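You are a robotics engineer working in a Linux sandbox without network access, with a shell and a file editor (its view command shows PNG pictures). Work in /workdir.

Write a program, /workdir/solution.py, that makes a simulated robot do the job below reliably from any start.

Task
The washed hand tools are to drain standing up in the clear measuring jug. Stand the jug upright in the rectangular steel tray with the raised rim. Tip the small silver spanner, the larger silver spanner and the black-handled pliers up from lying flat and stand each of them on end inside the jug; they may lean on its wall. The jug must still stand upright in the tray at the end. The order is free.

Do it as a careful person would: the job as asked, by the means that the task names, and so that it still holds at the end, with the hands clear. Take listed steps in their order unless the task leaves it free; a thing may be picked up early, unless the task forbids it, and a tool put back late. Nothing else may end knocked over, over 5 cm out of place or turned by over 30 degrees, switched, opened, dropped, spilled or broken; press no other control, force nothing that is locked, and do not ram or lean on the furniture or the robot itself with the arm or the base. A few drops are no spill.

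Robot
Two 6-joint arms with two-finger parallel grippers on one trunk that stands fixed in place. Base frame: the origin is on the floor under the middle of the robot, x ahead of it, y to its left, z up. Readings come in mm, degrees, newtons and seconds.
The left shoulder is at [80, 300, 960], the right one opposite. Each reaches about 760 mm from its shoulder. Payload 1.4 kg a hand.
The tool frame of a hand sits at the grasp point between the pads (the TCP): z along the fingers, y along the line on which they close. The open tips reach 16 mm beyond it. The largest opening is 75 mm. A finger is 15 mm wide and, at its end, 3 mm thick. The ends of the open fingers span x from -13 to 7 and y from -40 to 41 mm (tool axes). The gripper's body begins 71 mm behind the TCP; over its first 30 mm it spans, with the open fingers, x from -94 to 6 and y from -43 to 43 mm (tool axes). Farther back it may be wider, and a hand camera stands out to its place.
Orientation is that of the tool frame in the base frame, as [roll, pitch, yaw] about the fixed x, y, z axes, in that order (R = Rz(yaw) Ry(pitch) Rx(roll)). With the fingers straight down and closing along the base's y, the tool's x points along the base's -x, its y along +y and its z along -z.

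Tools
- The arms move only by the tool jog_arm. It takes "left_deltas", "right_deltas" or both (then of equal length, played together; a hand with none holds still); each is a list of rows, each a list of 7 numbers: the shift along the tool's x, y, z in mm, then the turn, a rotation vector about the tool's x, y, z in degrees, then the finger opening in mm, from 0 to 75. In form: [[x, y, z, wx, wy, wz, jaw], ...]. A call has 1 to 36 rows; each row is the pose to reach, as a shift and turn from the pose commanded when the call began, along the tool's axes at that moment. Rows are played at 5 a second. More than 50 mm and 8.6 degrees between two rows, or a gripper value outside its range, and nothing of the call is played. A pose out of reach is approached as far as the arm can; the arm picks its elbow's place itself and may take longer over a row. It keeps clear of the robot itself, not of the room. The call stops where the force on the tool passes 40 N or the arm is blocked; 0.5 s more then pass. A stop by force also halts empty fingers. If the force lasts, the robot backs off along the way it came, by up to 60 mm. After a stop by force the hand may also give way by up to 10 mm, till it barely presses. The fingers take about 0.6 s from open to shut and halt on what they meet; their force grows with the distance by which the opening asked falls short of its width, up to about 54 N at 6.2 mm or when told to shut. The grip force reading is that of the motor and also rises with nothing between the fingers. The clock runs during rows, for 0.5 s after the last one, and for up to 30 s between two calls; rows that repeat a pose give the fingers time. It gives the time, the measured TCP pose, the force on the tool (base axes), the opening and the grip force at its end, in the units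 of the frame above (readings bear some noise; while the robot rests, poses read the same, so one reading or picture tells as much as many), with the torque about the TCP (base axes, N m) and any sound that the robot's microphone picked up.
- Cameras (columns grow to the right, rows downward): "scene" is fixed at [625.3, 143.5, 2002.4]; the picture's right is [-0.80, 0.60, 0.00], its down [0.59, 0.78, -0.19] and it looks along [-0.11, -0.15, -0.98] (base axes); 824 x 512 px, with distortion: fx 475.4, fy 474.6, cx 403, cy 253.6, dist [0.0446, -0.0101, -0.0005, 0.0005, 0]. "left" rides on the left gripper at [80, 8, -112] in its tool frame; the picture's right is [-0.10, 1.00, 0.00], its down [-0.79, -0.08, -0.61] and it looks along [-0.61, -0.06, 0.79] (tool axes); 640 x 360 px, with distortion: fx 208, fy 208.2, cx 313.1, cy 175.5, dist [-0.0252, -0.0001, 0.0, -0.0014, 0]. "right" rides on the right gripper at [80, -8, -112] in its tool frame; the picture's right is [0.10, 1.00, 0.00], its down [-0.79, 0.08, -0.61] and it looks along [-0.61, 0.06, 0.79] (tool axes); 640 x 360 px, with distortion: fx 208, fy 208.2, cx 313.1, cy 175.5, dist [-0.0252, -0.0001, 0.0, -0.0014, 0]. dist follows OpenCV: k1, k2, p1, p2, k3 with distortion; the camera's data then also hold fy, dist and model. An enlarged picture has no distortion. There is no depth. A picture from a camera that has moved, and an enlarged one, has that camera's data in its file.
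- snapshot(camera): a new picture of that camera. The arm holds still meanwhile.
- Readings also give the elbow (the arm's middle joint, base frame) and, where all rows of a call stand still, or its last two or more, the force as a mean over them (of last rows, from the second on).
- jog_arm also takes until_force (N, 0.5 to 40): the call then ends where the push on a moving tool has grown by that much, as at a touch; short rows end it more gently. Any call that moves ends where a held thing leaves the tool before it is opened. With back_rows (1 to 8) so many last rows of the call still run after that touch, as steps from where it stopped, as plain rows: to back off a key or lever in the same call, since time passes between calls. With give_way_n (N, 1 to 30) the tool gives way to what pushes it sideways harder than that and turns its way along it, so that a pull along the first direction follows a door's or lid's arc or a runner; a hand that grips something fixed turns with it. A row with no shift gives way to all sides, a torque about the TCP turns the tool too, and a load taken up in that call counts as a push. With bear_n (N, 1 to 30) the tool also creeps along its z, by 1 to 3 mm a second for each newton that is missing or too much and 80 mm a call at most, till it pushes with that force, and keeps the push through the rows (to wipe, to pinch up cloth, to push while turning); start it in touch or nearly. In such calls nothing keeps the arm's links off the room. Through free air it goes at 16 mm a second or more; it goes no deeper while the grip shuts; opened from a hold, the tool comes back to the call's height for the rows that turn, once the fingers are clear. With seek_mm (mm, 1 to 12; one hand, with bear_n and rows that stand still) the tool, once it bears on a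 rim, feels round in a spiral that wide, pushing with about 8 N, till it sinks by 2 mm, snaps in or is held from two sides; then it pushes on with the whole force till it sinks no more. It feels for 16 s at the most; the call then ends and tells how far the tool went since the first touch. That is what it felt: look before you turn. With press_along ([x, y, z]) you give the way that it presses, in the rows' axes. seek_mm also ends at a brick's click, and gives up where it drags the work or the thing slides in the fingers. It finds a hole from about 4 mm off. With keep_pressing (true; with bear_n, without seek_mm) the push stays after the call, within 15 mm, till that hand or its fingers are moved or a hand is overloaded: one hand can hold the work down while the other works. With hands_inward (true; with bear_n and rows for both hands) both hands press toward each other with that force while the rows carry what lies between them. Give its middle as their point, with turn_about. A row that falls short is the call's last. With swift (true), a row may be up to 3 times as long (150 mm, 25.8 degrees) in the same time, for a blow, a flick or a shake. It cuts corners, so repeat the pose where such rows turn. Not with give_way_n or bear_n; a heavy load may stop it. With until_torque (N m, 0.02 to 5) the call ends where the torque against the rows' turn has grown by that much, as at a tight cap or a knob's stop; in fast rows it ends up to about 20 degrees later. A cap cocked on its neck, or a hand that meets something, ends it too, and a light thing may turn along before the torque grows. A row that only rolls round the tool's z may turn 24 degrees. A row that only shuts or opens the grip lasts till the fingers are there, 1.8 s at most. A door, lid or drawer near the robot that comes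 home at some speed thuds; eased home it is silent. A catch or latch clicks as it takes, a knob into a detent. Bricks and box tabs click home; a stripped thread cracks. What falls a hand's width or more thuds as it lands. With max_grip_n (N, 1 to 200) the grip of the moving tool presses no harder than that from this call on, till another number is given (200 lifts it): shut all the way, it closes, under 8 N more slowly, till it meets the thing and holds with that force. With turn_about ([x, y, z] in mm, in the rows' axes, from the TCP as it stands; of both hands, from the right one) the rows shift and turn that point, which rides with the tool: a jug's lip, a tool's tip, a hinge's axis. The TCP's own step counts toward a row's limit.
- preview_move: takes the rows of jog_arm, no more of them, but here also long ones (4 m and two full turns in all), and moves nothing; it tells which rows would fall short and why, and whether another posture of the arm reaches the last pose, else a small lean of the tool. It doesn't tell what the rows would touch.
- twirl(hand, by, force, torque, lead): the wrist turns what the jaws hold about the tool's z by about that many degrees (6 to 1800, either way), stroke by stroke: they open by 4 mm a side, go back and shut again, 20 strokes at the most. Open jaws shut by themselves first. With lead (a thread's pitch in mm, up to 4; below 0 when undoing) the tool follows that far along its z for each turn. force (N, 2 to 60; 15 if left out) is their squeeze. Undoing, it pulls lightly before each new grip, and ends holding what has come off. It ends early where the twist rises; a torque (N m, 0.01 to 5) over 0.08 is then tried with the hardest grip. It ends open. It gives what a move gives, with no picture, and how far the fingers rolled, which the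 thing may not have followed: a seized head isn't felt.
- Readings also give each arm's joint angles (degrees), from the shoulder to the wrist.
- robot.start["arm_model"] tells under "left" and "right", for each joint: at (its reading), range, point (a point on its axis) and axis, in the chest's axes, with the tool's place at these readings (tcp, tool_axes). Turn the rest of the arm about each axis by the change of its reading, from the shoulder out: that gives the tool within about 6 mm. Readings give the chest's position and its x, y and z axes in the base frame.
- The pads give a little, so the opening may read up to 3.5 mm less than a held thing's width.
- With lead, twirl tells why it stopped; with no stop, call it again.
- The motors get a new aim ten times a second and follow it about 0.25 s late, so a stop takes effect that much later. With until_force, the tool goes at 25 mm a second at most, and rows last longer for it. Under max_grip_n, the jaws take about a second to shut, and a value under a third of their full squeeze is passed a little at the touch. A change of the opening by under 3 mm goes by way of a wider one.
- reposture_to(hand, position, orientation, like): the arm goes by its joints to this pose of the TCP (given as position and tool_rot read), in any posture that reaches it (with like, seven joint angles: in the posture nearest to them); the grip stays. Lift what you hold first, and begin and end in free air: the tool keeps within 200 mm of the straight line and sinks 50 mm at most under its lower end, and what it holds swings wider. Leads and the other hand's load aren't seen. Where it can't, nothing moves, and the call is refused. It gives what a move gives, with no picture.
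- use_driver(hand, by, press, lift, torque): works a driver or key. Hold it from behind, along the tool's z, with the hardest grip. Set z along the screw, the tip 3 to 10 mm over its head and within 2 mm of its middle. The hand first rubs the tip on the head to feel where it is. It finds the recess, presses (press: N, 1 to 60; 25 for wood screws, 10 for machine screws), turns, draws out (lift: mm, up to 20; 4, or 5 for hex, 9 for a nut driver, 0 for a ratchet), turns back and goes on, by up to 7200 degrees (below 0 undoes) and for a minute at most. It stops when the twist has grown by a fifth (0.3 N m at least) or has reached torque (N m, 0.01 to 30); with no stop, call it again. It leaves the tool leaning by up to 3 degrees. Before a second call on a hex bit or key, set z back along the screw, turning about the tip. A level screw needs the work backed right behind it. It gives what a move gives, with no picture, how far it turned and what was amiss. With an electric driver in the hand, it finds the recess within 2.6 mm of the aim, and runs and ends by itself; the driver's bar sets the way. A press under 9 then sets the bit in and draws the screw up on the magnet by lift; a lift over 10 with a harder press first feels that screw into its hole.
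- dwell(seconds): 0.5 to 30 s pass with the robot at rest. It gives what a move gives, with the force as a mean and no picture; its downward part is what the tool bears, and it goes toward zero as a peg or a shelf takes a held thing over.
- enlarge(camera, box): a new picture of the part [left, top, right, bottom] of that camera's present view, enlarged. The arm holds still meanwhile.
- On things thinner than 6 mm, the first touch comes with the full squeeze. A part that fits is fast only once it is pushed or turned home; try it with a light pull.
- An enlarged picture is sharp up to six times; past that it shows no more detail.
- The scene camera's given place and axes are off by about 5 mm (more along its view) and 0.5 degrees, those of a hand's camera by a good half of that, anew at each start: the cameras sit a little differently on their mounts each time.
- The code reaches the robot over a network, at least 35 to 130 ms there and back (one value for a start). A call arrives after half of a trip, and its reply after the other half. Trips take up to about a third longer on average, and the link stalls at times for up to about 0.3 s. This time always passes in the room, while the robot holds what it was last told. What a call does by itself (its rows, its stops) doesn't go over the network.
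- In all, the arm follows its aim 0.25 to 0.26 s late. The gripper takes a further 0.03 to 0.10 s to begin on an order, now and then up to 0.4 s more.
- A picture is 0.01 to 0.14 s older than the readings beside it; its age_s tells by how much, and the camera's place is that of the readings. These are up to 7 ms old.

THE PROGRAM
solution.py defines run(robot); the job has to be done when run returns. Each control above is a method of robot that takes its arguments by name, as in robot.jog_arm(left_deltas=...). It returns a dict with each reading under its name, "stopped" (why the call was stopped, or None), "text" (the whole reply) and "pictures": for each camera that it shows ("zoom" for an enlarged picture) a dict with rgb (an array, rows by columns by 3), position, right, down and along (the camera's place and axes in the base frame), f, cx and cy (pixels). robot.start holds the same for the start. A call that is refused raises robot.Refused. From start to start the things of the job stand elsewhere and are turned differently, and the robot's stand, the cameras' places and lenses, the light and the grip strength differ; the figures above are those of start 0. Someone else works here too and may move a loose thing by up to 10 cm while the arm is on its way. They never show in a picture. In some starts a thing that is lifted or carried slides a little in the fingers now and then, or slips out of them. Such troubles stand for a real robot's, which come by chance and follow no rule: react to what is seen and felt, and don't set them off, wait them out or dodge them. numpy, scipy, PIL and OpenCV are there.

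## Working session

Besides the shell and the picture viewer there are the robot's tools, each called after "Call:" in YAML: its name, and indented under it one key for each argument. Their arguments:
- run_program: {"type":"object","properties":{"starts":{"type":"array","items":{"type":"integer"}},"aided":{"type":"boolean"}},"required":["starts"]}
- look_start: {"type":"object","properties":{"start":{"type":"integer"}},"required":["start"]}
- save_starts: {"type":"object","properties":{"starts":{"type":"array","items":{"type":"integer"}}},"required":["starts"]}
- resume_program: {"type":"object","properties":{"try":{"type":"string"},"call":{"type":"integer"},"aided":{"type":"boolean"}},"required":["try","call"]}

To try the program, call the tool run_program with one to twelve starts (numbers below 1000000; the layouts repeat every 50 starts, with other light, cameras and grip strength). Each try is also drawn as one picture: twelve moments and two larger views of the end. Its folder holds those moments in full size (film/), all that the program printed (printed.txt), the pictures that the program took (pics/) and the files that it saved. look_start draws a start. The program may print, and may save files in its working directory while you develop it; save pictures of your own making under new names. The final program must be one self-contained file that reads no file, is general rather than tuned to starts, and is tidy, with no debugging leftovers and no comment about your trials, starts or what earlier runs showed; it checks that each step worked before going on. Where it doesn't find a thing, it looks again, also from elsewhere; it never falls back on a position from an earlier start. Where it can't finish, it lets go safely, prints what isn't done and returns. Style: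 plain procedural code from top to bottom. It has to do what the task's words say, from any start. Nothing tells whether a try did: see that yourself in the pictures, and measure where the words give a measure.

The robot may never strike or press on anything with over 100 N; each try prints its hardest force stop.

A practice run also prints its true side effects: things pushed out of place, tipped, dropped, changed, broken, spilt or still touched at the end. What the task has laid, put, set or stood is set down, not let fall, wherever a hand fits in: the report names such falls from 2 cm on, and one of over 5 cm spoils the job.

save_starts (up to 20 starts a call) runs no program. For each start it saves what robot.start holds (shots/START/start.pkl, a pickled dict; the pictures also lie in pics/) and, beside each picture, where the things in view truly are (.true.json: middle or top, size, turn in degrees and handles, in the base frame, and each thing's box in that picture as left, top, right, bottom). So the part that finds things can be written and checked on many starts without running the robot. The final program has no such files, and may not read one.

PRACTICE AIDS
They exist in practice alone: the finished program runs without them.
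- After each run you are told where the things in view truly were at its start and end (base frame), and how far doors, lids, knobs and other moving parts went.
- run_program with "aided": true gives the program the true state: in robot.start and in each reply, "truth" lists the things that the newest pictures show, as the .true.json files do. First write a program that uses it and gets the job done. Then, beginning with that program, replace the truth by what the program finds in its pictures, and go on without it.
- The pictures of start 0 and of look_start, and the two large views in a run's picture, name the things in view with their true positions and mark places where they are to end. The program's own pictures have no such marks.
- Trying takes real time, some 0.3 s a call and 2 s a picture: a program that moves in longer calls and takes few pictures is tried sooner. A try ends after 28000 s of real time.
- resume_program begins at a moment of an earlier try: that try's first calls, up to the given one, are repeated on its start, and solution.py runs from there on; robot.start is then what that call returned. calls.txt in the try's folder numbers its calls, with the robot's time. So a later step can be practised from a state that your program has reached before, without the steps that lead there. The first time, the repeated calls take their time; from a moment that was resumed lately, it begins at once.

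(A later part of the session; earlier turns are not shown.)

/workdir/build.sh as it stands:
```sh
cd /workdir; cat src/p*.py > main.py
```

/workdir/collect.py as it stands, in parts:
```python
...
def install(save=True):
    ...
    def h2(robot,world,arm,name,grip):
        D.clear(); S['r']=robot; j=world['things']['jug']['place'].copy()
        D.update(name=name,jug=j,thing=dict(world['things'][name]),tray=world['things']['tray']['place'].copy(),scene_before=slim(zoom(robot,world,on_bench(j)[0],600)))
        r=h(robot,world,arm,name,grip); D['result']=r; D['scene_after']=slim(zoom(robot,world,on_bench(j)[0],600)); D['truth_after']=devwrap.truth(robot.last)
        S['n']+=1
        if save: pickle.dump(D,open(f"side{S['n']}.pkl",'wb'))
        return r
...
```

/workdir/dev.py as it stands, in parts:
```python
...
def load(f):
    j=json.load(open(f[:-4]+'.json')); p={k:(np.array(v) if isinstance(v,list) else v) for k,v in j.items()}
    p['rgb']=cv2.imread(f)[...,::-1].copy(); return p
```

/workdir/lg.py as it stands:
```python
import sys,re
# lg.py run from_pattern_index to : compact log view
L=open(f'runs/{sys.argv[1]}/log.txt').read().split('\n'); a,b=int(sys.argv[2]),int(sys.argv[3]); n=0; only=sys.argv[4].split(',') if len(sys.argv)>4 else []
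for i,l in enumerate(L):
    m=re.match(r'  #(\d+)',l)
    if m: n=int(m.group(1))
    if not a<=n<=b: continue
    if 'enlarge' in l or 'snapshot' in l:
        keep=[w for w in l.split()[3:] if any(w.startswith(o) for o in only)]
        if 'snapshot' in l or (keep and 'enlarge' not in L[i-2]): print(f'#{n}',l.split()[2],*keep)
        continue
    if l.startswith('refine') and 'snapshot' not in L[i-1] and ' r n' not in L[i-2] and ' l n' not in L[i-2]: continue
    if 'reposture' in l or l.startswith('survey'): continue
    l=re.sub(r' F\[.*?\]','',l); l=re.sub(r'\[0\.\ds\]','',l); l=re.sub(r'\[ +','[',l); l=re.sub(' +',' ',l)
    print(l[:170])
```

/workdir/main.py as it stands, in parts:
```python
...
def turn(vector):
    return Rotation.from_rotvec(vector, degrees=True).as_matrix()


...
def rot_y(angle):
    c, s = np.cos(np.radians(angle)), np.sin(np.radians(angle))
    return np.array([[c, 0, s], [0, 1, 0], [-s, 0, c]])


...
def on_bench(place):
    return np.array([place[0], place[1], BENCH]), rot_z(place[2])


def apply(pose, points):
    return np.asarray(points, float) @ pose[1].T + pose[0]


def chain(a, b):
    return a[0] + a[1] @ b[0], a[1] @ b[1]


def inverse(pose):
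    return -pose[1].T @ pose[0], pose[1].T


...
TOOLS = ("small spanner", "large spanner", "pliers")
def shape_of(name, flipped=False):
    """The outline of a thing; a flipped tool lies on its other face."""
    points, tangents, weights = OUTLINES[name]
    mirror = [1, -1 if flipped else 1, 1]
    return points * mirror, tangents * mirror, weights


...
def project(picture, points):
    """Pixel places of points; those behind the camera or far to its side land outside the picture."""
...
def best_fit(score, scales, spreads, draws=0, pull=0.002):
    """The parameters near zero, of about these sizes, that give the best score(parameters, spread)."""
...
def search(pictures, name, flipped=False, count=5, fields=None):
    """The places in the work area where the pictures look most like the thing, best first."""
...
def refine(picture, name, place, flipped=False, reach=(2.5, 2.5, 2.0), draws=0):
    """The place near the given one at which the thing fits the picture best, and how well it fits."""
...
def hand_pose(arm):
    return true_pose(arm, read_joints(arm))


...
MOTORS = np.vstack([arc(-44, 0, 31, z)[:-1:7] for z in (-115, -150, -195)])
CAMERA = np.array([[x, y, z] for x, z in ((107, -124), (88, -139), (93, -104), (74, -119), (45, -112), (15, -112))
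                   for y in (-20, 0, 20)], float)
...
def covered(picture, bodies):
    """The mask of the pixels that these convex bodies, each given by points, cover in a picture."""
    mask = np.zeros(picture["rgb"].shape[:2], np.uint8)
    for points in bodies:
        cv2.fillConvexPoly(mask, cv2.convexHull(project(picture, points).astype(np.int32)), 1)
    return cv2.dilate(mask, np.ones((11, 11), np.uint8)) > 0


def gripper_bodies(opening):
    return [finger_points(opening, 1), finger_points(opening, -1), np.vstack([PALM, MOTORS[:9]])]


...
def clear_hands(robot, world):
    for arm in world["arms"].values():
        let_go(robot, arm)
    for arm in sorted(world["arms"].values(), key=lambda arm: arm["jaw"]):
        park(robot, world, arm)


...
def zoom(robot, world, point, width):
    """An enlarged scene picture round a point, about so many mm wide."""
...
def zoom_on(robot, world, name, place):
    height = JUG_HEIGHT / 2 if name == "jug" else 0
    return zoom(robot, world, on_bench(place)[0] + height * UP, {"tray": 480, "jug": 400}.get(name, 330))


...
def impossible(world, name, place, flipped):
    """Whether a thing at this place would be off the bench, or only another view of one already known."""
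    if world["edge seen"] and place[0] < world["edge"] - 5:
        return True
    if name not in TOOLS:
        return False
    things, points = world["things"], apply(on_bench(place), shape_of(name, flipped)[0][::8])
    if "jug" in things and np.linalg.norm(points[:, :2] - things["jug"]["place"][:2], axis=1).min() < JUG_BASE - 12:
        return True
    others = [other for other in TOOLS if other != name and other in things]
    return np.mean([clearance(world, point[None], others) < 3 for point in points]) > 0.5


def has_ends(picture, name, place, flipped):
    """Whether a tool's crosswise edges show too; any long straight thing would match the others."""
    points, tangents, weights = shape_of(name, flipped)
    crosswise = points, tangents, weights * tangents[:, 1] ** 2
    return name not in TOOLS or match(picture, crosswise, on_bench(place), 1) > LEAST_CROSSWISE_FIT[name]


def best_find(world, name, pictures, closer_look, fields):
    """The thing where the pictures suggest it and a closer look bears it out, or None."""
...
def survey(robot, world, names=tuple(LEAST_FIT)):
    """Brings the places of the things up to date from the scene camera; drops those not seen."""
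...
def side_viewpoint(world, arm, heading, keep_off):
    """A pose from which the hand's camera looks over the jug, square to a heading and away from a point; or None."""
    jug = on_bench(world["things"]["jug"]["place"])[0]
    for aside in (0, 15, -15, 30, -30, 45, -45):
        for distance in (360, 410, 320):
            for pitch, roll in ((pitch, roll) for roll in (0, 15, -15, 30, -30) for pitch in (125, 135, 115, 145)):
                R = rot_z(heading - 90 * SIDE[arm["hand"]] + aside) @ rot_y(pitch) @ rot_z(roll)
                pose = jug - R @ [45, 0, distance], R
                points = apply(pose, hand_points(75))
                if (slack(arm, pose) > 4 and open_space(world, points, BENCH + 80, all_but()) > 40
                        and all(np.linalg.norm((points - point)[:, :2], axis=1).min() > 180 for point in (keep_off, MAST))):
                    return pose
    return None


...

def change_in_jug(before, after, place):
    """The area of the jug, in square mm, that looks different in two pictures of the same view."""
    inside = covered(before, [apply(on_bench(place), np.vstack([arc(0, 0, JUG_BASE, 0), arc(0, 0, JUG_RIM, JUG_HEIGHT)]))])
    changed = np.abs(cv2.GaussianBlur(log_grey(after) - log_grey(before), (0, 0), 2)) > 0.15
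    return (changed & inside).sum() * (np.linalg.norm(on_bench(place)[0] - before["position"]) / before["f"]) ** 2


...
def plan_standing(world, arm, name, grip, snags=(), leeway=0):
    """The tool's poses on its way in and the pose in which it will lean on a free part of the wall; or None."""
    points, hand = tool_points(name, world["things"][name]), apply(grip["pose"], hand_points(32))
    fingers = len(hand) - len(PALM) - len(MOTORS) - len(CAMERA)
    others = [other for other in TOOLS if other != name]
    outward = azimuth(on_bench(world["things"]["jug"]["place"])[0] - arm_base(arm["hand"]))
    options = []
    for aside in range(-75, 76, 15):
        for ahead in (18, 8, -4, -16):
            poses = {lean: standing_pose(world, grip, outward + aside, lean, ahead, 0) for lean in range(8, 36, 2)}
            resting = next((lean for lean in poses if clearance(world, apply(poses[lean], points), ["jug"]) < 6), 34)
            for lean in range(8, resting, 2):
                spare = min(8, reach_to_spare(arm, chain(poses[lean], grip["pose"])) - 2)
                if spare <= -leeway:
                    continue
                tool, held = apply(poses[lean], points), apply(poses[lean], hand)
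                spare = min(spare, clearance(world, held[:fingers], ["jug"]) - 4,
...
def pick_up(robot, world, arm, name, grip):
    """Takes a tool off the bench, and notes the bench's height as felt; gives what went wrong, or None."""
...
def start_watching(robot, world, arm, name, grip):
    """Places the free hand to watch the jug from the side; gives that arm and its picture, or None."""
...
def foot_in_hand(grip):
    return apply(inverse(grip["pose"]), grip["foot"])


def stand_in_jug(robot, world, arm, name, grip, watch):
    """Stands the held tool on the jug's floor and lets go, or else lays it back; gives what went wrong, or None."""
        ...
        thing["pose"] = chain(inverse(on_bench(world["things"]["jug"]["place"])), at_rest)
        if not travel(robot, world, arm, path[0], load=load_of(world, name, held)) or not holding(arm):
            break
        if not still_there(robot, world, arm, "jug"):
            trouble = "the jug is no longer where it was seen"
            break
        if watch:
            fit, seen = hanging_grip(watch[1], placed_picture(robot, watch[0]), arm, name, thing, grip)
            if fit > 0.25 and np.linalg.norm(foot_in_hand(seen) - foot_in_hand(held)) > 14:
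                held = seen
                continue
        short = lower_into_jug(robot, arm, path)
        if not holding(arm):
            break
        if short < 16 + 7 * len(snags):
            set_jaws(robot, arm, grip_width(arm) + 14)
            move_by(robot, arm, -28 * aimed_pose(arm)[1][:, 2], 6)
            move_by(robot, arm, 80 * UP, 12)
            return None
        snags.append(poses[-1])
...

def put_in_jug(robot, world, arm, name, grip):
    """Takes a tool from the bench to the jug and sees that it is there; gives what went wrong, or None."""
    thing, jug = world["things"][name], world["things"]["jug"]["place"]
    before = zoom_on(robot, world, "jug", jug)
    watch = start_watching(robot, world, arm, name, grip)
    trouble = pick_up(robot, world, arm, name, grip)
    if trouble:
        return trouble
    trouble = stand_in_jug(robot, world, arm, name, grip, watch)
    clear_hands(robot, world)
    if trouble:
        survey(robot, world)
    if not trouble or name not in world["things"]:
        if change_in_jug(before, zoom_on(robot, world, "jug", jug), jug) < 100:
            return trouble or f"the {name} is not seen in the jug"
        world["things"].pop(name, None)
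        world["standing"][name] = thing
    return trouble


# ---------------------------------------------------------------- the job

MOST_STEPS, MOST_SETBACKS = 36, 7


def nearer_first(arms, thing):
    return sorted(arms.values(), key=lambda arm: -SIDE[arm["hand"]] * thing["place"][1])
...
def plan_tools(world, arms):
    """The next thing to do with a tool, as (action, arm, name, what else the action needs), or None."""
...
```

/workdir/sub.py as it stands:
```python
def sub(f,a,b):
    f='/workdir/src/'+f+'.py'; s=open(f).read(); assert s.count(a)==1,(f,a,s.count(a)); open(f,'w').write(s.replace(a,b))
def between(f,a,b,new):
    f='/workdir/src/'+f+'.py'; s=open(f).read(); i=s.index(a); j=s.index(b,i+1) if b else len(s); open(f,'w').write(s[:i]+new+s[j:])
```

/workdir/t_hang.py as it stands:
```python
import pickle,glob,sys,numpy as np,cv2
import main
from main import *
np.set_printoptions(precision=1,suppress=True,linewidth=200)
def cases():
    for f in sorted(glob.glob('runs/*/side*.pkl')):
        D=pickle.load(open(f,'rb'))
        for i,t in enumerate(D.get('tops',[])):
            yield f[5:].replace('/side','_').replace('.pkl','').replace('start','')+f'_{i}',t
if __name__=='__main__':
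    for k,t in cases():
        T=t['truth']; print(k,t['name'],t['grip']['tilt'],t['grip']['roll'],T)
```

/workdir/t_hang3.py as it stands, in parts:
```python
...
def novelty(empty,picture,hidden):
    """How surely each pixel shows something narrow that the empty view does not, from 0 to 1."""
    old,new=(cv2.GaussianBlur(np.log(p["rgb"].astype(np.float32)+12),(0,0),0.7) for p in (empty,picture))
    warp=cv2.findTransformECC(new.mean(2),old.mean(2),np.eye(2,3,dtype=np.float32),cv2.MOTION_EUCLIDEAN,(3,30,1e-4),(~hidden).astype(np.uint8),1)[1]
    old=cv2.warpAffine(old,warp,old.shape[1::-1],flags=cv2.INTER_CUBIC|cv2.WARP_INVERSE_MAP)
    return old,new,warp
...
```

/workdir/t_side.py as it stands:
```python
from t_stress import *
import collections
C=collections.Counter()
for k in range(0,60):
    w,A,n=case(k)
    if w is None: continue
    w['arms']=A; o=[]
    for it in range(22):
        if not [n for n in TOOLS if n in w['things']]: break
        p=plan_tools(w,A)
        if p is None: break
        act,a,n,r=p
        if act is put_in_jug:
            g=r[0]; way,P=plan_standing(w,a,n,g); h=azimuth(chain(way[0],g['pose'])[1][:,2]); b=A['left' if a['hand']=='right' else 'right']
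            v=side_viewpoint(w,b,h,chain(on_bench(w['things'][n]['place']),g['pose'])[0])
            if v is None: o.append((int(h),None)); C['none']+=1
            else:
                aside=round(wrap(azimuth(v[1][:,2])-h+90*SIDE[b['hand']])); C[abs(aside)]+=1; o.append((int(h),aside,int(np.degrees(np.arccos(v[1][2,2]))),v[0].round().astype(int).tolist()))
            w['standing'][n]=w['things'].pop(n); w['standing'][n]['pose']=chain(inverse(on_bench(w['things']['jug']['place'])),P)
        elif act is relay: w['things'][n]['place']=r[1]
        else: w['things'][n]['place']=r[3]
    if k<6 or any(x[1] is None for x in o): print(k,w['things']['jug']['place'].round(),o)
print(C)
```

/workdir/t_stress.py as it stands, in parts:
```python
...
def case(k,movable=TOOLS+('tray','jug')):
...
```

```bash
cd /workdir; rm -rf src_v3; cp -r src src_v3; python - <<'E'
from sub import *
between('p5','def hanging_grip','def change_in_jug','''def novelty(empty, picture, usable):
    """How surely each pixel shows something that the same camera's empty view does not, from 0 to 1."""
    old, new = (cv2.GaussianBlur(np.log(p["rgb"].astype(np.float32) + 12), (0, 0), 0.7) for p in (empty, picture))
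    for _ in range(3):
        slopes, change = np.stack(np.gradient((old + new).mean(2) / 2)[::-1], -1), (new - old).mean(2)
        still = usable & (np.abs(change) < 0.3)
        creep = np.linalg.lstsq(slopes[still], -change[still], rcond=None)[0]
        old = cv2.warpAffine(old, np.c_[np.eye(2), creep], old.shape[1::-1], flags=cv2.INTER_CUBIC,
                             borderMode=cv2.BORDER_REPLICATE)
    change = new - old - np.median((new - old)[usable], axis=0)
    size = np.maximum(np.abs(change.mean(2)), 1.5 * np.ptp(change, axis=2))
    texture = cv2.GaussianBlur(np.hypot(*np.gradient(old.mean(2))), (0, 0), 1.5)
    return size ** 2 / (size ** 2 + (0.08 + 2.5 * texture) ** 2)


def hanging_grip(empty, picture, arm, name, thing, grip):
    """How well two side views, without and with the held tool, show it; and the grip as it has turned in the fingers."""
    hand, lying, pivot = hand_pose(arm), inverse(grip["pose"]), np.array([0, 0, 14.0])
    hidden = picture["hidden"] | covered(picture, [apply(hand, body) for body in (*gripper_bodies(10), MOTORS, CAMERA)])
    nearby = covered(picture, [hand[0] + 170 * np.vstack([np.eye(3), -np.eye(3)])]) & ~hidden
    if not nearby.any():
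        return 0.0, grip
    new = novelty(empty, picture, nearby) * ~hidden
    narrow = {spread: cv2.GaussianBlur(new, (0, 0), spread) - cv2.GaussianBlur(new, (0, 0), 8) for spread in (2, 0.8)}
    points = shape_of(name, thing["flipped"])[0][::2]
    points = points[np.linalg.norm(apply(lying, points) - pivot, axis=1) > 25]

    def turned(x):
        R = rot_y(-x[0]) @ turn((grip["roll"] + x[1]) * lying[1][:, 0])
        return chain((pivot - R @ pivot, R), lying)

    def score(x, spread):
        seen = apply(chain(hand, turned(x)), points) + x[2] * picture["right"] + x[3] * picture["down"]
        return map_coordinates(narrow[spread], project(picture, seen)[:, ::-1].T, order=1).mean()

    x, fit = best_fit(score, (16, 4, 6, 4), (2, 0.8), 3000, 0.004)
    return fit, {**grip, "pose": inverse(turned(x))}


''')
E
sh build.sh; cat > t_hang7.py <<'E'
from t_hang import *
for k,t in cases():
    arm,grip,name,thing,pic,empty=(t[x] for x in('arm','grip','name','thing','picture','empty'))
    H=hand_pose(arm); P0=chain(H,inverse(grip['pose'])); tilt=lambda P: np.degrees(np.arccos(P[1][2,2]))
    fit,seen=hanging_grip(empty,pic,arm,name,thing,grip); P=chain(H,inverse(seen['pose']))
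    # erase the tool to get the noise floor
    m=covered(pic,[apply(P,shape_of(name,thing['flipped'])[0])]); p2={**pic,'rgb':np.where(m[...,None],empty['rgb'],pic['rgb'])}
    f2,s2=hanging_grip(empty,p2,arm,name,thing,grip)
    print(k[4:],name[:5],f"fit {fit:.2f} plan {tilt(P0):.0f} est {tilt(P):.0f} true {t['truth']['tilt']} foot {np.linalg.norm(foot_in_hand(seen)-foot_in_hand(grip)):.0f} floor {f2:.2f}")
E
python t_hang7.py; cat t_stress.py | head -60; time python t_side.py | tail -12
```

```text
10_1_0 small fit 0.42 plan 100 est 101 true 101 foot 2 floor 0.02
10_1_1 small fit 0.47 plan 102 est 103 true 103 foot 1 floor 0.17
10_2_0 large fit 0.39 plan 102 est 104 true 103 foot 5 floor 0.10
10_2_1 large fit 0.37 plan 109 est 111 true 109 foot 5 floor 0.09
10_4_0 large fit 0.31 plan 102 est 112 true 111 foot 24 floor 0.02
10_6_0 large fit 0.24 plan 102 est 106 true 105 foot 10 floor 0.02
10_8_0 plier fit 0.46 plan 99 est 100 true 102 foot 1 floor 0.23
112_1_0 small fit 0.53 plan 91 est 92 true 92 foot 3 floor 0.19
112_2_0 large fit 0.43 plan 99 est 100 true 100 foot 2 floor 0.05
112_3_0 plier fit 0.46 plan 80 est 82 true 80 foot 2 floor 0.14
50_3_0 small fit 0.42 plan 92 est 94 true 93 foot 5 floor 0.00
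50_4_0 large fit 0.37 plan 93 est 94 true 93 foot 3 floor 0.05
50_4_1 large fit 0.26 plan 88 est 91 true 89 foot 5 floor 0.03
50_5_0 plier fit 0.57 plan 94 est 98 true 101 foot 6 floor 0.65
50_5_1 plier fit 0.55 plan 91 est 95 true 98 foot 8 floor 0.57
53_1_0 small fit 0.29 plan 101 est 100 true 100 foot 3 floor 0.04
53_2_0 large fit 0.25 plan 99 est 97 true 99 foot 4 floor 0.09
53_2_1 large fit 0.34 plan 99 est 99 true 99 foot 1 floor 0.18
53_3_0 large fit 0.16 plan 93 est 95 true 94 foot 5 floor 0.09
53_4_0 plier fit 0.39 plan 99 est 106 true 100 foot 13 floor 0.02
55_1_0 small fit 0.42 plan 94 est 93 true 96 foot 1 floor 0.03
55_2_0 large fit 0.27 plan 106 est 109 true 107 foot 10 floor 0.01
55_3_0 plier fit 0.49 plan 80 est 81 true 81 foot 0 floor 0.01
57_1_0 small fit 0.50 plan 89 est 87 true 87 foot 3 floor 0.00
57_2_0 large fit 0.13 plan 103 est 102 true 104 foot 2 floor 0.05
57_4_0 plier fit 0.52 plan 87 est 88 true 89 foot 4 floor 0.06
from t_jug import *
def arms_for(rng,k):
    A={h:new_arm(h) for h in SIDE}
    if k>=20:
        for a in A.values(): a['offsets']=rng.normal(size=6)*[.5,.5,.5,2.5,2,2.5]; a['shift']=rng.normal(size=3)*[9,7,4]
    return A
def solve(w,A):
    o=[]
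    for it in range(22):
        waiting=[n for n in TOOLS if n in w['things']]
        if not waiting: return True,o
        p=plan_tools(w,A)
        if p is None: return False,o+['FAIL',{n:w['things'][n]['place'].round().astype(int).tolist() for n in waiting},w['edge'],w['things']['jug']['place'].round().tolist()]
        act,a,n,r=p; h='R' if a['hand']=='right' else ''
        if act is put_in_jug:
            g=r[0]; P=plan_standing(w,a,n,g)[1]; w['standing'][n]=w['things'].pop(n); w['standing'][n]['pose']=chain(inverse(on_bench(w['things']['jug']['place'])),P); o.append(h+n[0]+(f"b{g['roll']}" if g['roll'] else ''))
        elif act is relay: o.append(f"{h}{n[0]}:lay({np.linalg.norm(r[1][:2]-w['things'][n]['place'][:2]):.0f})"); w['things'][n]['place']=r[1]
        else: o.append(f"{h}{n[0]}:rake{r[2]}({np.linalg.norm(r[3][:2]-w['things'][n]['place'][:2]):.0f})"); w['things'][n]['place']=r[3]
    return False,o
def case(k,movable=TOOLS+('tray','jug')):
    rng=np.random.default_rng(k); w=layout(k%20); A=arms_for(rng,k); T=w['things']; n=''
    if k%20==3: T['tray']['place']=np.array([636,-96,-74.])
    for m in TOOLS: T[m]['flipped']=bool(rng.integers(2)) and m!='pliers'
    if k>=20:
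        n=movable[rng.integers(len(movable))]; p0=T[n]['place']
        for _ in range(500):
            ang=rng.uniform(0,6.283); p=p0+np.r_[rng.uniform(30,100)*np.array([np.cos(ang),np.sin(ang)]),rng.uniform(-70,70)]
            pts=apply(on_bench(p),shape_of(n,T[n]['flipped'])[0][::2])
            if pts[:,0].min()>w['edge']+8 and clearance(w,pts,all_but(n))>3 and pts[:,0].max()<w['edge']+(340 if n in TOOLS else 320): T[n]['place']=p; break
    for a in nearer_first(A,T['jug']):
        p=plan_jug(w,a)
        if p: T['jug']['place']=p[1]+np.r_[rng.normal(size=2)*5,0]; return w,A,n
    return None,A,(n,T['jug']['place'],T['tray']['place'])
if __name__=='__main__':
    for k in range(int(sys.argv[1]),int(sys.argv[2])):
        t=time.time(); w,A,n=case(k)
        if w is None: print(k,'no jug plan',n); continue
        ok,o=solve(w,A)
        if k<20 or not ok or len(o)>7: print(k,n[:2],ok,*o,f'{time.time()-t:.0f}s',flush=True)
0 [525.  14.  36.] [(-1, -15, 115, [447, -245, 1076]), (-46, 0, 125, [329, -171, 1143]), (-16, 0, 115, [447, -245, 1076])]
1 [497.  59. 267.] [(16, -30, 115, [412, -237, 1092]), (-43, 0, 125, [310, -135, 1143]), (1, -15, 115, [412, -237, 1092])]
2 [534. -88. -61.] [(-24, -15, 125, [363, -296, 1143]), (-69, 0, 125, [282, -183, 1143]), (-54, 0, 125, [315, -245, 1143])]
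3 [613. -62. -99.] [(-33, 0, 125, [466, -287, 1143]), (-33, 0, 125, [466, -287, 1143]), (-33, 0, 125, [466, -287, 1143])]
4 [548. -10. -23.] [(-17, 0, 115, [467, -268, 1076]), (-62, 0, 125, [310, -134, 1143]), (-17, 0, 115, [467, -268, 1076])]
5 [436.  -4. 248.] [(6, -30, 125, [340, -220, 1120]), (-98, 45, 125, [218, -162, 1143]), (-83, 30, 125, [218, -162, 1143])]
Counter({0: 102, 15: 42, 30: 27, 45: 9})
real	1m49.990s
user	1m50.125s
sys	0m0.034s
```

```bash
cd /workdir; python - <<'E'
from sub import *
sub('p5','pose = jug - R @ [45, 0, distance], R','pose = jug - R @ [45, -200 * R[2, 1], distance], R')
E
sh build.sh; time python t_side.py | tail -8; python lg.py 027_start10 0 1000 | grep -n "SIDE\|stand_in_jug\|put_in_jug\|plan_pick\|pick_up\|lay_down" | cut -c1-200
```

```text
0 [525.  14.  36.] [(-1, -15, 115, [447, -245, 1076]), (-46, 0, 125, [329, -171, 1143]), (-16, 0, 115, [447, -245, 1076])]
1 [497.  59. 267.] [(16, -30, 125, [440, -170, 1120]), (-43, 0, 125, [310, -135, 1143]), (1, -15, 125, [440, -170, 1120])]
2 [534. -88. -61.] [(-24, -15, 125, [363, -296, 1143]), (-69, 0, 125, [282, -183, 1143]), (-54, 0, 125, [315, -245, 1143])]
3 [613. -62. -99.] [(-33, 0, 125, [466, -287, 1143]), (-33, 0, 125, [466, -287, 1143]), (-33, 0, 125, [466, -287, 1143])]
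4 [548. -10. -23.] [(-17, 0, 115, [467, -268, 1076]), (-62, 0, 125, [310, -134, 1143]), (-17, 0, 115, [467, -268, 1076])]
5 [436.  -4. 248.] [(6, -30, 125, [340, -220, 1120]), (-98, 30, 135, [288, -102, 1179]), (-83, 15, 135, [288, -102, 1179])]
Counter({0: 105, 15: 43, 30: 27, 45: 5})
58:plan_pick(left small spanner) -> grip(a24 b0 [-50.7 0. 16.7]) 
80:pick_up(left small spanner grip(a24 b0 [-50.7 0. 16.7])) -> None 
86:SIDE small fit 0.46 turn [-1.6 8.4 -0.6] foot moved 17 tilt plan 100 est 91 true 101 [5.9 -4.4 -1.1]
91:SIDE small fit 0.43 turn [-0.7 11.9 -0.2] foot moved 24 tilt plan 102 est 90 true 103 [8.1 -6.4 0.5]
113:stand_in_jug(left small spanner grip(a24 b0 [-50.7 0. 16.7]) (right,pic)) -> None [1.2s]
118:put_in_jug(left small spanner grip(a24 b0 [-50.7 0. 16.7])) -> None [1.7s]
119:plan_pick(left large spanner) -> None 
120:plan_pick(right large spanner) -> None 
145:plan_pick(left large spanner) -> grip(a24 b0 [54.7 -0. 16.7]) 
168:pick_up(left large spanner grip(a24 b0 [54.7 -0. 16.7])) -> None 
174:SIDE large fit 0.45 turn [-3.3 6.5 -1.2] foot moved 16 tilt plan 102 est 96 true 103 [7. -0.4 2.8]
179:SIDE large fit 0.46 turn [-1.4 -4.6 -0.7] foot moved 11 tilt plan 109 est 113 true 109 [0.7 2.9 0.2]
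196:lay_down(left large spanner grip(a24 b0 [54.7 -0. 16.7]) [503.5 375.8 270.2] grip(a24 b0 [55.7 0.3 16.1])) -> None 
197:stand_in_jug(left large spanner grip(a24 b0 [54.7 -0. 16.7]) (right,pic)) -> the large spanner found no room in the jug [1.3s]
202:put_in_jug(left large spanner grip(a24 b0 [54.7 -0. 16.7])) -> the large spanner found no room in the jug [3.1s]
203:plan_pick(left large spanner) -> grip(a24 b0 [54.7 -0. 16.7]) 
226:pick_up(left large spanner grip(a24 b0 [54.7 -0. 16.7])) -> None 
228:stand_in_jug(left large spanner grip(a24 b0 [54.7 -0. 16.7]) (right,pic)) -> the large spanner slipped out of the fingers 
233:put_in_jug(left large spanner grip(a24 b0 [54.7 -0. 16.7])) -> the large spanner slipped out of the fingers [2.8s]
234:plan_pick(left large spanner) -> grip(a24 b0 [-60.7 0. 16.7]) 
255:pick_up(left large spanner grip(a24 b0 [-60.7 0. 16.7])) -> None 
261:SIDE large fit 0.45 turn [-0.3 -10. -0.2] foot moved 25 tilt plan 102 est 112 true 111 [-1. -5.1 0.1]
278:lay_down(left large spanner grip(a24 b0 [-60.7 0. 16.7]) [549.1 310.5 283.9] grip(a24 b0 [-62.8 -0.1 15.5])) -> None 
279:stand_in_jug(left large spanner grip(a24 b0 [-60.7 0. 16.7]) (right,pic)) -> the large spanner found no room in the jug 
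282:put_in_jug(left large spanner grip(a24 b0 [-60.7 0. 16.7])) -> the large spanner found no room in the jug [2.8s]
283:plan_pick(left large spanner) -> grip(a24 b0 [-60.7 0. 16.7]) 
304:pick_up(left large spanner grip(a24 b0 [-60.7 0. 16.7])) -> the large spanner slipped out of the fingers 
305:put_in_jug(left large spanner grip(a24 b0 [-60.7 0. 16.7])) -> the large spanner slipped out of the fingers 
308:plan_pick(left large spanner) -> grip(a24 b0 [-60.7 0. 16.7]) 
329:pick_up(left large spanner grip(a24 b0 [-60.7 0. 16.7])) -> None 
335:SIDE large fit 0.50 turn [-1.2 -3.8 -0.6] foot moved 9 tilt plan 102 est 106 true 105 [0.1 -0.6 -4.4]
357:stand_in_jug(left large spanner grip(a24 b0 [-60.7 0. 16.7]) (right,pic)) -> None 
361:put_in_jug(left large spanner grip(a24 b0 [-60.7 0. 16.7])) -> None [1.2s]
362:plan_pick(left pliers) -> None 
363:plan_pick(right pliers) -> None 
388:plan_pick(left pliers) -> None 
389:plan_pick(right pliers) -> None 
408:pick_up(left pliers grip(a-30 b20 [-45. 39.4 18.8])) -> None 
410:lay_down(left pliers grip(a-30 b20 [-45. 39.4 18.8]) [666. 405. 75.]) -> the pliers slipped out of the fingers 
412:plan_pick(left pliers) -> grip(a24 b-10 [-67.5 40.6 17.8]) 
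437:pick_up(left pliers grip(a24 b-10 [-67.5 40.6 17.8])) -> the pliers slipped out of the fingers 
438:put_in_jug(left pliers grip(a24 b-10 [-67.5 40.6 17.8])) -> the pliers slipped out of the fingers 
442:plan_pick(left pliers) -> grip(a24 b-10 [-67.5 40.6 17.8]) 
467:pick_up(left pliers grip(a24 b-10 [-67.5 40.6 17.8])) -> None 
472:SIDE pliers fit 0.70 turn [-10.8 -5.7 -5.4] foot moved 9 tilt plan 99 est 105 true 102 [-0.6 -0.2 1.4]
495:stand_in_jug(left pliers grip(a24 b-10 [-67.5 40.6 17.8]) (right,pic)) -> None 
500:put_in_jug(left pliers grip(a24 b-10 [-67.5 40.6 17.8])) -> None [1.2s]
real	1m59.908s
user	1m59.865s
sys	0m0.044s
```

```bash
cd /workdir; cat > t_droop.py <<'E'
from t_stress import *
import collections
C=collections.Counter(); N=collections.Counter()
for k in range(0,20):
    w,A,n=case(k)
    if w is None: continue
    w['arms']=A; o=[]
    for it in range(22):
        if not [n for n in TOOLS if n in w['things']]: break
        p=plan_tools(w,A)
        if p is None: break
        act,a,n,r=p
        if act is put_in_jug:
            g=r[0]; way,P=plan_standing(w,a,n,g); s=''
            for d in (-10,10,20,35):
                R=rot_y(-d); pv=np.array([0,0,14.]); g2={**g,'pose':inverse(chain((pv-R@pv,R),inverse(g['pose'])))}
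                l=next((l for l in (0,4,8) if plan_standing(w,a,n,g2,(),l)),None); C[d,l]+=1; s+='x' if l is None else str(l)
            o.append(f"{n[0]}{g['tilt']}:{s}")
            w['standing'][n]=w['things'].pop(n); w['standing'][n]['pose']=chain(inverse(on_bench(w['things']['jug']['place'])),P)
        elif act is relay: w['things'][n]['place']=r[1]
        else: w['things'][n]['place']=r[3]
    print(k,w['things']['jug']['place'].round(),o)
print(sorted(C.items(),key=str))
E
time python t_droop.py
```

```text
0 [525.  14.  36.] ['s24:000x', 'l24:00xx', 'p24:00xx']
1 [497.  59. 267.] ['s24:000x', 'l24:000x', 'p24:000x']
2 [534. -88. -61.] ['s24:0xxx', 'l12:00xx', 'p24:0xxx']
3 [613. -62. -99.] ['s18:0xxx', 'l12:0xxx', 'p16:0xxx']
4 [548. -10. -23.] ['s24:40xx', 'l12:000x', 'p24:04xx']
5 [436.  -4. 248.] ['s30:000x', 'l12:0000', 'p0:4000']
6 [445.  29. -45.] ['s18:4000', 'l18:0004', 'p24:000x']
7 [526.  63.  56.] ['s24:000x', 'l24:000x', 'p16:000x']
8 [566. -18. 235.] ['s24:00xx', 'l24:0xxx', 'p24:0xxx']
9 [625.  37. -38.] ['s18:40xx', 'l24:0xxx', 'p24:0xxx']
10 [604.  19.  38.] ['s24:0xxx', 'l18:00xx', 'p24:0xxx']
11 [484.  -3. -48.] ['s24:000x', 'l24:000x', 'p24:000x']
12 [564. 105. -21.] ['s24:000x', 'l24:00xx', 'p24:00xx']
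13 [513.  61.  40.] ['s24:000x', 'l24:000x', 'p24:000x']
14 [463.  13. -34.] ['s24:000x', 'l12:0000', 'p16:000x']
15 [486.  -1. 257.] ['s24:000x', 'l24:000x', 'p24:000x']
16 [485.  50. 256.] ['s24:000x', 'l24:000x', 'p8:0000']
17 [532. -70. 254.] ['s24:00xx', 'l12:008x', 'p16:00xx']
18 [497.  22.  38.] ['s24:000x', 'l12:000x', 'p24:008x']
19 [569. -49. -30.] ['s24:0xxx', 'l24:0xxx', 'p24:0xxx']
[((-10, 0), 56), ((-10, 4), 4), ((10, 0), 45), ((10, 4), 1), ((10, None), 14), ((20, 0), 32), ((20, 8), 2), ((20, None), 26), ((35, 0), 5), ((35, 4), 1), ((35, None), 54)]
real	1m7.201s
user	1m7.079s
sys	0m0.070s
```

```bash
cd /workdir; python - <<'E'
from sub import *
sub('p7','for ahead in (18, 8, -4, -16):','for ahead in (18, 8, -4, -16) + ((-28, 28) if leeway else ()):')
E
sh build.sh; time python t_droop.py | tail -21
```

```text
0 [525.  14.  36.] ['s24:000x', 'l24:008x', 'p24:00xx']
1 [497.  59. 267.] ['s24:000x', 'l24:000x', 'p24:000x']
2 [534. -88. -61.] ['s24:04xx', 'l12:00xx', 'p24:0xxx']
3 [613. -62. -99.] ['s18:0xxx', 'l12:08xx', 'p16:0xxx']
4 [548. -10. -23.] ['s24:40xx', 'l12:000x', 'p24:04xx']
5 [436.  -4. 248.] ['s30:000x', 'l12:0000', 'p0:4000']
6 [445.  29. -45.] ['s18:4000', 'l18:0004', 'p24:000x']
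7 [526.  63.  56.] ['s24:000x', 'l24:000x', 'p16:000x']
8 [566. -18. 235.] ['s24:00xx', 'l24:08xx', 'p24:0xxx']
9 [625.  37. -38.] ['s18:40xx', 'l24:0xxx', 'p24:0xxx']
10 [604.  19.  38.] ['s24:04xx', 'l18:00xx', 'p24:0xxx']
11 [484.  -3. -48.] ['s24:000x', 'l24:000x', 'p24:000x']
12 [564. 105. -21.] ['s24:000x', 'l24:008x', 'p24:00xx']
13 [513.  61.  40.] ['s24:000x', 'l24:000x', 'p24:000x']
14 [463.  13. -34.] ['s24:000x', 'l12:0000', 'p16:0008']
15 [486.  -1. 257.] ['s24:000x', 'l24:000x', 'p24:000x']
16 [485.  50. 256.] ['s24:000x', 'l24:000x', 'p8:0000']
17 [532. -70. 254.] ['s24:00xx', 'l12:004x', 'p16:00xx']
18 [497.  22.  38.] ['s24:000x', 'l12:0004', 'p24:004x']
19 [569. -49. -30.] ['s24:04xx', 'l24:0xxx', 'p24:0xxx']
[((-10, 0), 56), ((-10, 4), 4), ((10, 0), 45), ((10, 4), 4), ((10, 8), 2), ((10, None), 9), ((20, 0), 32), ((20, 4), 2), ((20, 8), 2), ((20, None), 24), ((35, 0), 5), ((35, 4), 2), ((35, 8), 1), ((35, None), 52)]
real	1m12.611s
user	1m12.749s
sys	0m0.036s
```

```bash
cd /workdir; python - <<'E'
from sub import *
sub('p8','''            if fit > 0.25 and np.linalg.norm(foot_in_hand(seen) - foot_in_hand(held)) > 14:
                held = seen
                continue
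''','''            slid = np.linalg.norm(foot_in_hand(seen) - foot_in_hand(held)) if fit > 0.18 else 0
            if slid > 21 or (slid > 13 and plan_standing(world, arm, name, seen, snags)):
                held = seen
                continue
''')
between('p8','def put_in_jug',None,'''def put_in_jug(robot, world, arm, name, grip):
    """Takes a tool from the bench to the jug and sees that it is there; gives what went wrong, or None."""
    thing, jug = world["things"][name], world["things"]["jug"]["place"]
    before = zoom(robot, world, on_bench(jug)[0], 760)
    watch = start_watching(robot, world, arm, name, grip)
    trouble = pick_up(robot, world, arm, name, grip)
    if trouble:
        return trouble
    trouble = stand_in_jug(robot, world, arm, name, grip, watch)
    clear_hands(robot, world)
    after = zoom(robot, world, on_bench(jug)[0], 760)
    if trouble:
        world["failed grips"][name].append(grip["pose"][0])
        survey(robot, world)
    elif fallen := newly_lying(robot, world, name, before, after):
        world["things"][name] = fallen
        return f"the {name} fell beside the jug"
    if not trouble or name not in world["things"]:
        if change_in_jug(before, after, jug) < 100:
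            return trouble or f"the {name} did not show in the jug"
        world["things"].pop(name, None)
        world["standing"][name] = thing
    return trouble


''')
sub('p5','''def change_in_jug(''','''def newly_lying(robot, world, name, before, after):
    """The tool where it lies flat in the second of two pictures but not in the first, or None."""
    found = best_find(world, name, [after], lambda place: zoom_on(robot, world, name, place), {})
    if found and refine(before, name, found["place"], found["flipped"])[0] < 0.65 * found["fit"]:
        return found
    return None


def change_in_jug(''')
sub('p5','''    if name not in TOOLS:
        return False
    things, points = world["things"], apply(on_bench(place), shape_of(name, flipped)[0][::8])
''','''    things, points = world["things"], apply(on_bench(place), shape_of(name, flipped)[0][::8])
    if name == "jug" and world["standing"] and "tray" in things:
        return np.linalg.norm(place[:2] - things["tray"]["place"][:2]) > 150
    if name not in TOOLS:
        return False
''')
sub('p5','''"""Whether a thing at this place would be off the bench, or only another view of one already known."""''','''"""Whether a thing here would be off the bench, the filled jug far from the tray, or a tool where another thing is."""''')
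E
sh build.sh; cat > t_after.py <<'E'
import pickle,glob,numpy as np
from main import *
np.set_printoptions(precision=1,suppress=True,linewidth=200)
for f in sorted(glob.glob('runs/*/side*.pkl')):
    D=pickle.load(open(f,'rb')); n=D['name']; b,a=D['scene_before'],D['scene_after']
    w={'things':{'jug':{'place':D['jug']},'tray':{'place':D['tray']}},'standing':{},'edge':300,'edge seen':False}
    g=[(s,p,fl) for fl in (0,1) for s,p in search([a],n,fl,10,{}) if not impossible(w,n,p,fl)]; g.sort(key=lambda x:-x[0]); o=[]
    for s,p,fl in g[:3]:
        fit,p=refine(a,n,p,fl); o.append(f"{fit:.2f}/{refine(b,n,p,fl)[0]:.2f}{'' if has_ends(a,n,p,fl) else 'x'}")
    print(f[9:],n[:5],str(D['result'])[-22:],round(change_in_jug(b,a,D['jug'])),*o)
E
python t_after.py
```

```text
start10/side1.pkl small None 1649 0.60/0.61x 0.59/0.58x 0.57/0.57x
start10/side2.pkl large und no room in the jug 0 0.48/0.48x 0.48/0.48x 0.47/0.47x
start10/side3.pkl large ped out of the fingers 0 0.48/0.48x 0.49/0.49x 0.47/0.47x
start10/side4.pkl large und no room in the jug 0 0.48/0.48x 0.49/0.49x 0.47/0.47x
start10/side5.pkl large ped out of the fingers 0 0.49/0.49x 0.47/0.48x 0.47/0.47x
start10/side6.pkl large None 4045 0.40/0.40x 0.39/0.39x 0.40/0.40
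start10/side7.pkl plier ped out of the fingers 521 0.39/0.36x 0.34/0.34x 0.35/0.36x
start10/side8.pkl plier None 5405 0.34/0.34x 0.34/0.34 0.34/0.34
start112/side1.pkl small None 1604 0.69/0.69 0.68/0.68 0.47/0.47x
start112/side2.pkl large None 3333 0.36/0.30x 0.34/0.25x 0.34/0.28x
start112/side3.pkl plier None 4635 0.32/0.31x 0.31/0.31x 0.33/0.33x
start50/side1.pkl small ped out of the fingers 0 0.51/0.51x 0.50/0.50x 0.49/0.49x
start50/side2.pkl small nger where it was seen 0 0.50/0.50x 0.51/0.51x 0.49/0.49x
start50/side3.pkl small None 1450 0.51/0.51x 0.49/0.49x 0.50/0.50x
start50/side4.pkl large None 3529 0.48/0.48 0.42/0.43 0.40/0.40
start50/side5.pkl plier None 5347 0.38/0.38x 0.38/0.38 0.39/0.33x
start53/side1.pkl small None 4900 0.51/0.49x 0.53/0.53 0.50/0.51x
start53/side2.pkl large nger where it was seen 7604 0.41/0.35x 0.41/0.36x 0.40/0.32x
start53/side3.pkl large None 2012 0.42/0.43x 0.39/0.40x 0.38/0.38x
start53/side4.pkl plier None 4578 0.32/0.32x 0.33/0.33 0.33/0.29
start55/side1.pkl small None 1185 0.75/0.75 0.75/0.76 0.56/0.56x
start55/side2.pkl large None 3270 0.46/0.45x 0.45/0.45x 0.40/0.40x
start55/side3.pkl plier None 5375 0.34/0.34x 0.38/0.39x 0.34/0.31x
start57/side1.pkl small None 1956 0.51/0.51x 0.52/0.52x 0.46/0.46x
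start57/side2.pkl large None 3452 0.43/0.44x 0.44/0.45x 0.38/0.39x
start57/side3.pkl plier ped out of the fingers 1221 0.38/0.37 0.36/0.34 0.35/0.33x
start57/side4.pkl plier None 6249 0.35/0.27x 0.36/0.37x 0.35/0.35x
```

```bash
cd /workdir; python hi.py 027_start53 | head -50; python - <<'E'
import pickle,cv2,numpy as np
rows=[]
for i in (1,2,3,4):
    D=pickle.load(open(f'runs/027_start53/side{i}.pkl','rb'))
    rows.append(np.vstack([D[k]['rgb'][86:426,242:582] for k in('scene_before','scene_after')])); print(D['jug'],D['truth_after'].get('jug'))
cv2.imwrite('pics/a.png',np.hstack(rows)[...,::-1])
E
```

```text
== 027_start53
29 CAL right [0.5 0.2 -0. 1.5 1.8 -0. ] [-2.1 -2.4 3.8] (0.44,0.70)
47 CAL [-0.2 0.5 -0.3 -3.9 -1.8 0.8] [-24.7 6.1 7.5] (0.43,0.54)
50 still_there(right jug) -> True 
56 still_there(right tray) -> True 
65 move_jug -> None 
73 plan_relay(small) -> (grip(a20 b0 [4.8 -0. 16.7]),[539. 130. 105.]) 
76 hover(small {place:[508.7 139.3 235.8] ([506. 135.3 916.7],.)) -> (0.70,([508.6 136.2 916.7],.)) 
100 lay_down -> None 
112 plan_pick(small) -> grip(a12 b0 [62.9 -0. 16.7]) 
117 WATCH [462.6 -289.4 1143.6]
119 hover(small {place:[542.2 127.1 106.1] ([524.7 187.5 916.7],.)) -> (0.77,([523.2 181.8 916.7],.)) 
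133 still_there(jug) -> True 
134 SIDE small fit 0.46 turn [-1.3 2.2 -0.3] foot moved 5 tilt plan 101 est 99 true 100 [2.5 -5. 4.3]
152 lower_into_jug -> -0.02 
160 change_in_jug -> 5321.61 
160 put_in_jug -> None 
165 plan_rake(large 190) -> (([608.3 337.7 916.8],.),[-90. -13.3 0. ],75,[511.1 323.3 278.4]) 
167 hover(large {place:[590.3 335. 278.4] ([608.3 337.7 916.8],.)) -> (0.74,([608.3 337.7 916.8],.)) 
182 rake -> None 
188 plan_relay(large) -> (grip(a20 b0 [44.2 0. 16.7]),[514. 295. 285.]) 
190 hover(large {place:[511.6 323.1 279.6] ([519. 279.5 916.7],.)) -> (0.71,([515.8 279.7 916.7],.)) 
215 lay_down -> None 
221 plan_pick(large) -> grip(a12 b0 [-57.9 0. 16.7]) 
226 WATCH [443.2 -281.6 1143.8]
228 hover(large {place:[519.6 290.5 282.8] ([506.8 347. 916.7],.)) -> (0.77,([505.3 341. 916.7],.)) 
243 still_there(jug) -> True 
244 SIDE large fit 0.34 turn [-2.1 5.9 -0.3] foot moved 15 tilt plan 99 est 93 true 99 [4.7 -5.3 2.5]
246 still_there(jug) -> True 
247 SIDE large fit 0.56 turn [-0.7 1.5 -0.1] foot moved 4 tilt plan 99 est 98 true 99 [2. -1.9 2.1]
259 lower_into_jug -> 28.49 
262 still_there(jug) -> False 
276 lay_down -> None 
276 stand_in_jug -> the jug is no longer where it was seen 
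284 put_in_jug -> the jug is no longer where it was seen 
289 plan_passing(right large) -> (grip(a-45 b0 [-9.9 -0. 15.9]),[564. 120. 30.]) 
292 hover(large {place:[520.9 297.6 283.5] ([518.6 307.3 915.9],.)) -> (0.56,([518.6 307.3 915.9],.)) 
316 lay_down -> None 
322 plan_relay(right large) -> (grip(a-45 b0 [-37.9 -0. 15.9]),[514. -240. 90.]) 
325 hover(right large {place:[569.9 118. 29.5] ([536.9 99.3 915.9],.)) -> (0.69,([536.9 99.3 915.9],.)) 
350 lay_down -> None 
357 plan_pick(right large) -> grip(a12 b0 [-57.9 0. 16.7]) 
363 WATCH [507.2 213.7 1094.1]
365 hover(right large {place:[522. -245.5 90.7] ([522.7 -303.4 916.7],.)) -> (0.81,([515.9 -301. 916.7],.)) 
381 still_there(right jug) -> True 
382 SIDE large fit 0.21 turn [0.3 5.5 0.1] foot moved 14 tilt plan 93 est 87 true 94 [11.3 5.2 -0.6]
400 lower_into_jug -> 0.51 
409 change_in_jug -> 1918.44 
409 put_in_jug -> None 
413 plan_rake(pliers 190) -> (([712. 153.7 925.2],.),[-189. 19.1 0. ],0,[551.4 181.8 84.2]) 
[610.92329836 -62.57759214 260.15776459] {'name': 'measuring jug', 'centre': [595.0, -71.0, 976.0], 'size': [173.0, 120.0, 145.0], 'yaw': -100.0, 'tilt': 0, 'foot_top_z': [904.0, 1049.0], 'handles': [[580.0, -150.0, 984.0]]}
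[594.29872332 -56.50203304 259.70985331] {'name': 'measuring jug', 'centre': [620.0, -87.0, 976.0], 'size': [173.0, 120.0, 145.0], 'yaw': -108.0, 'tilt': 0, 'foot_top_z': [904.0, 1049.0], 'handles': [[596.0, -164.0, 984.0]]}
[622.8192125  -73.54718106 251.65231082] {'name': 'measuring jug', 'centre': [621.0, -87.0, 976.0], 'size': [173.0, 120.0, 145.0], 'yaw': -108.0, 'tilt': 0, 'foot_top_z': [904.0, 1049.0], 'handles': [[596.0, -164.0, 984.0]]}
[623.45909408 -72.25646755 251.31424514] {'name': 'measuring jug', 'centre': [621.0, -88.0, 976.0], 'size': [173.0, 120.0, 145.0], 'yaw': -107.0, 'tilt': 0, 'foot_top_z': [904.0, 1049.0], 'handles': [[597.0, -164.0, 984.0]]}
```

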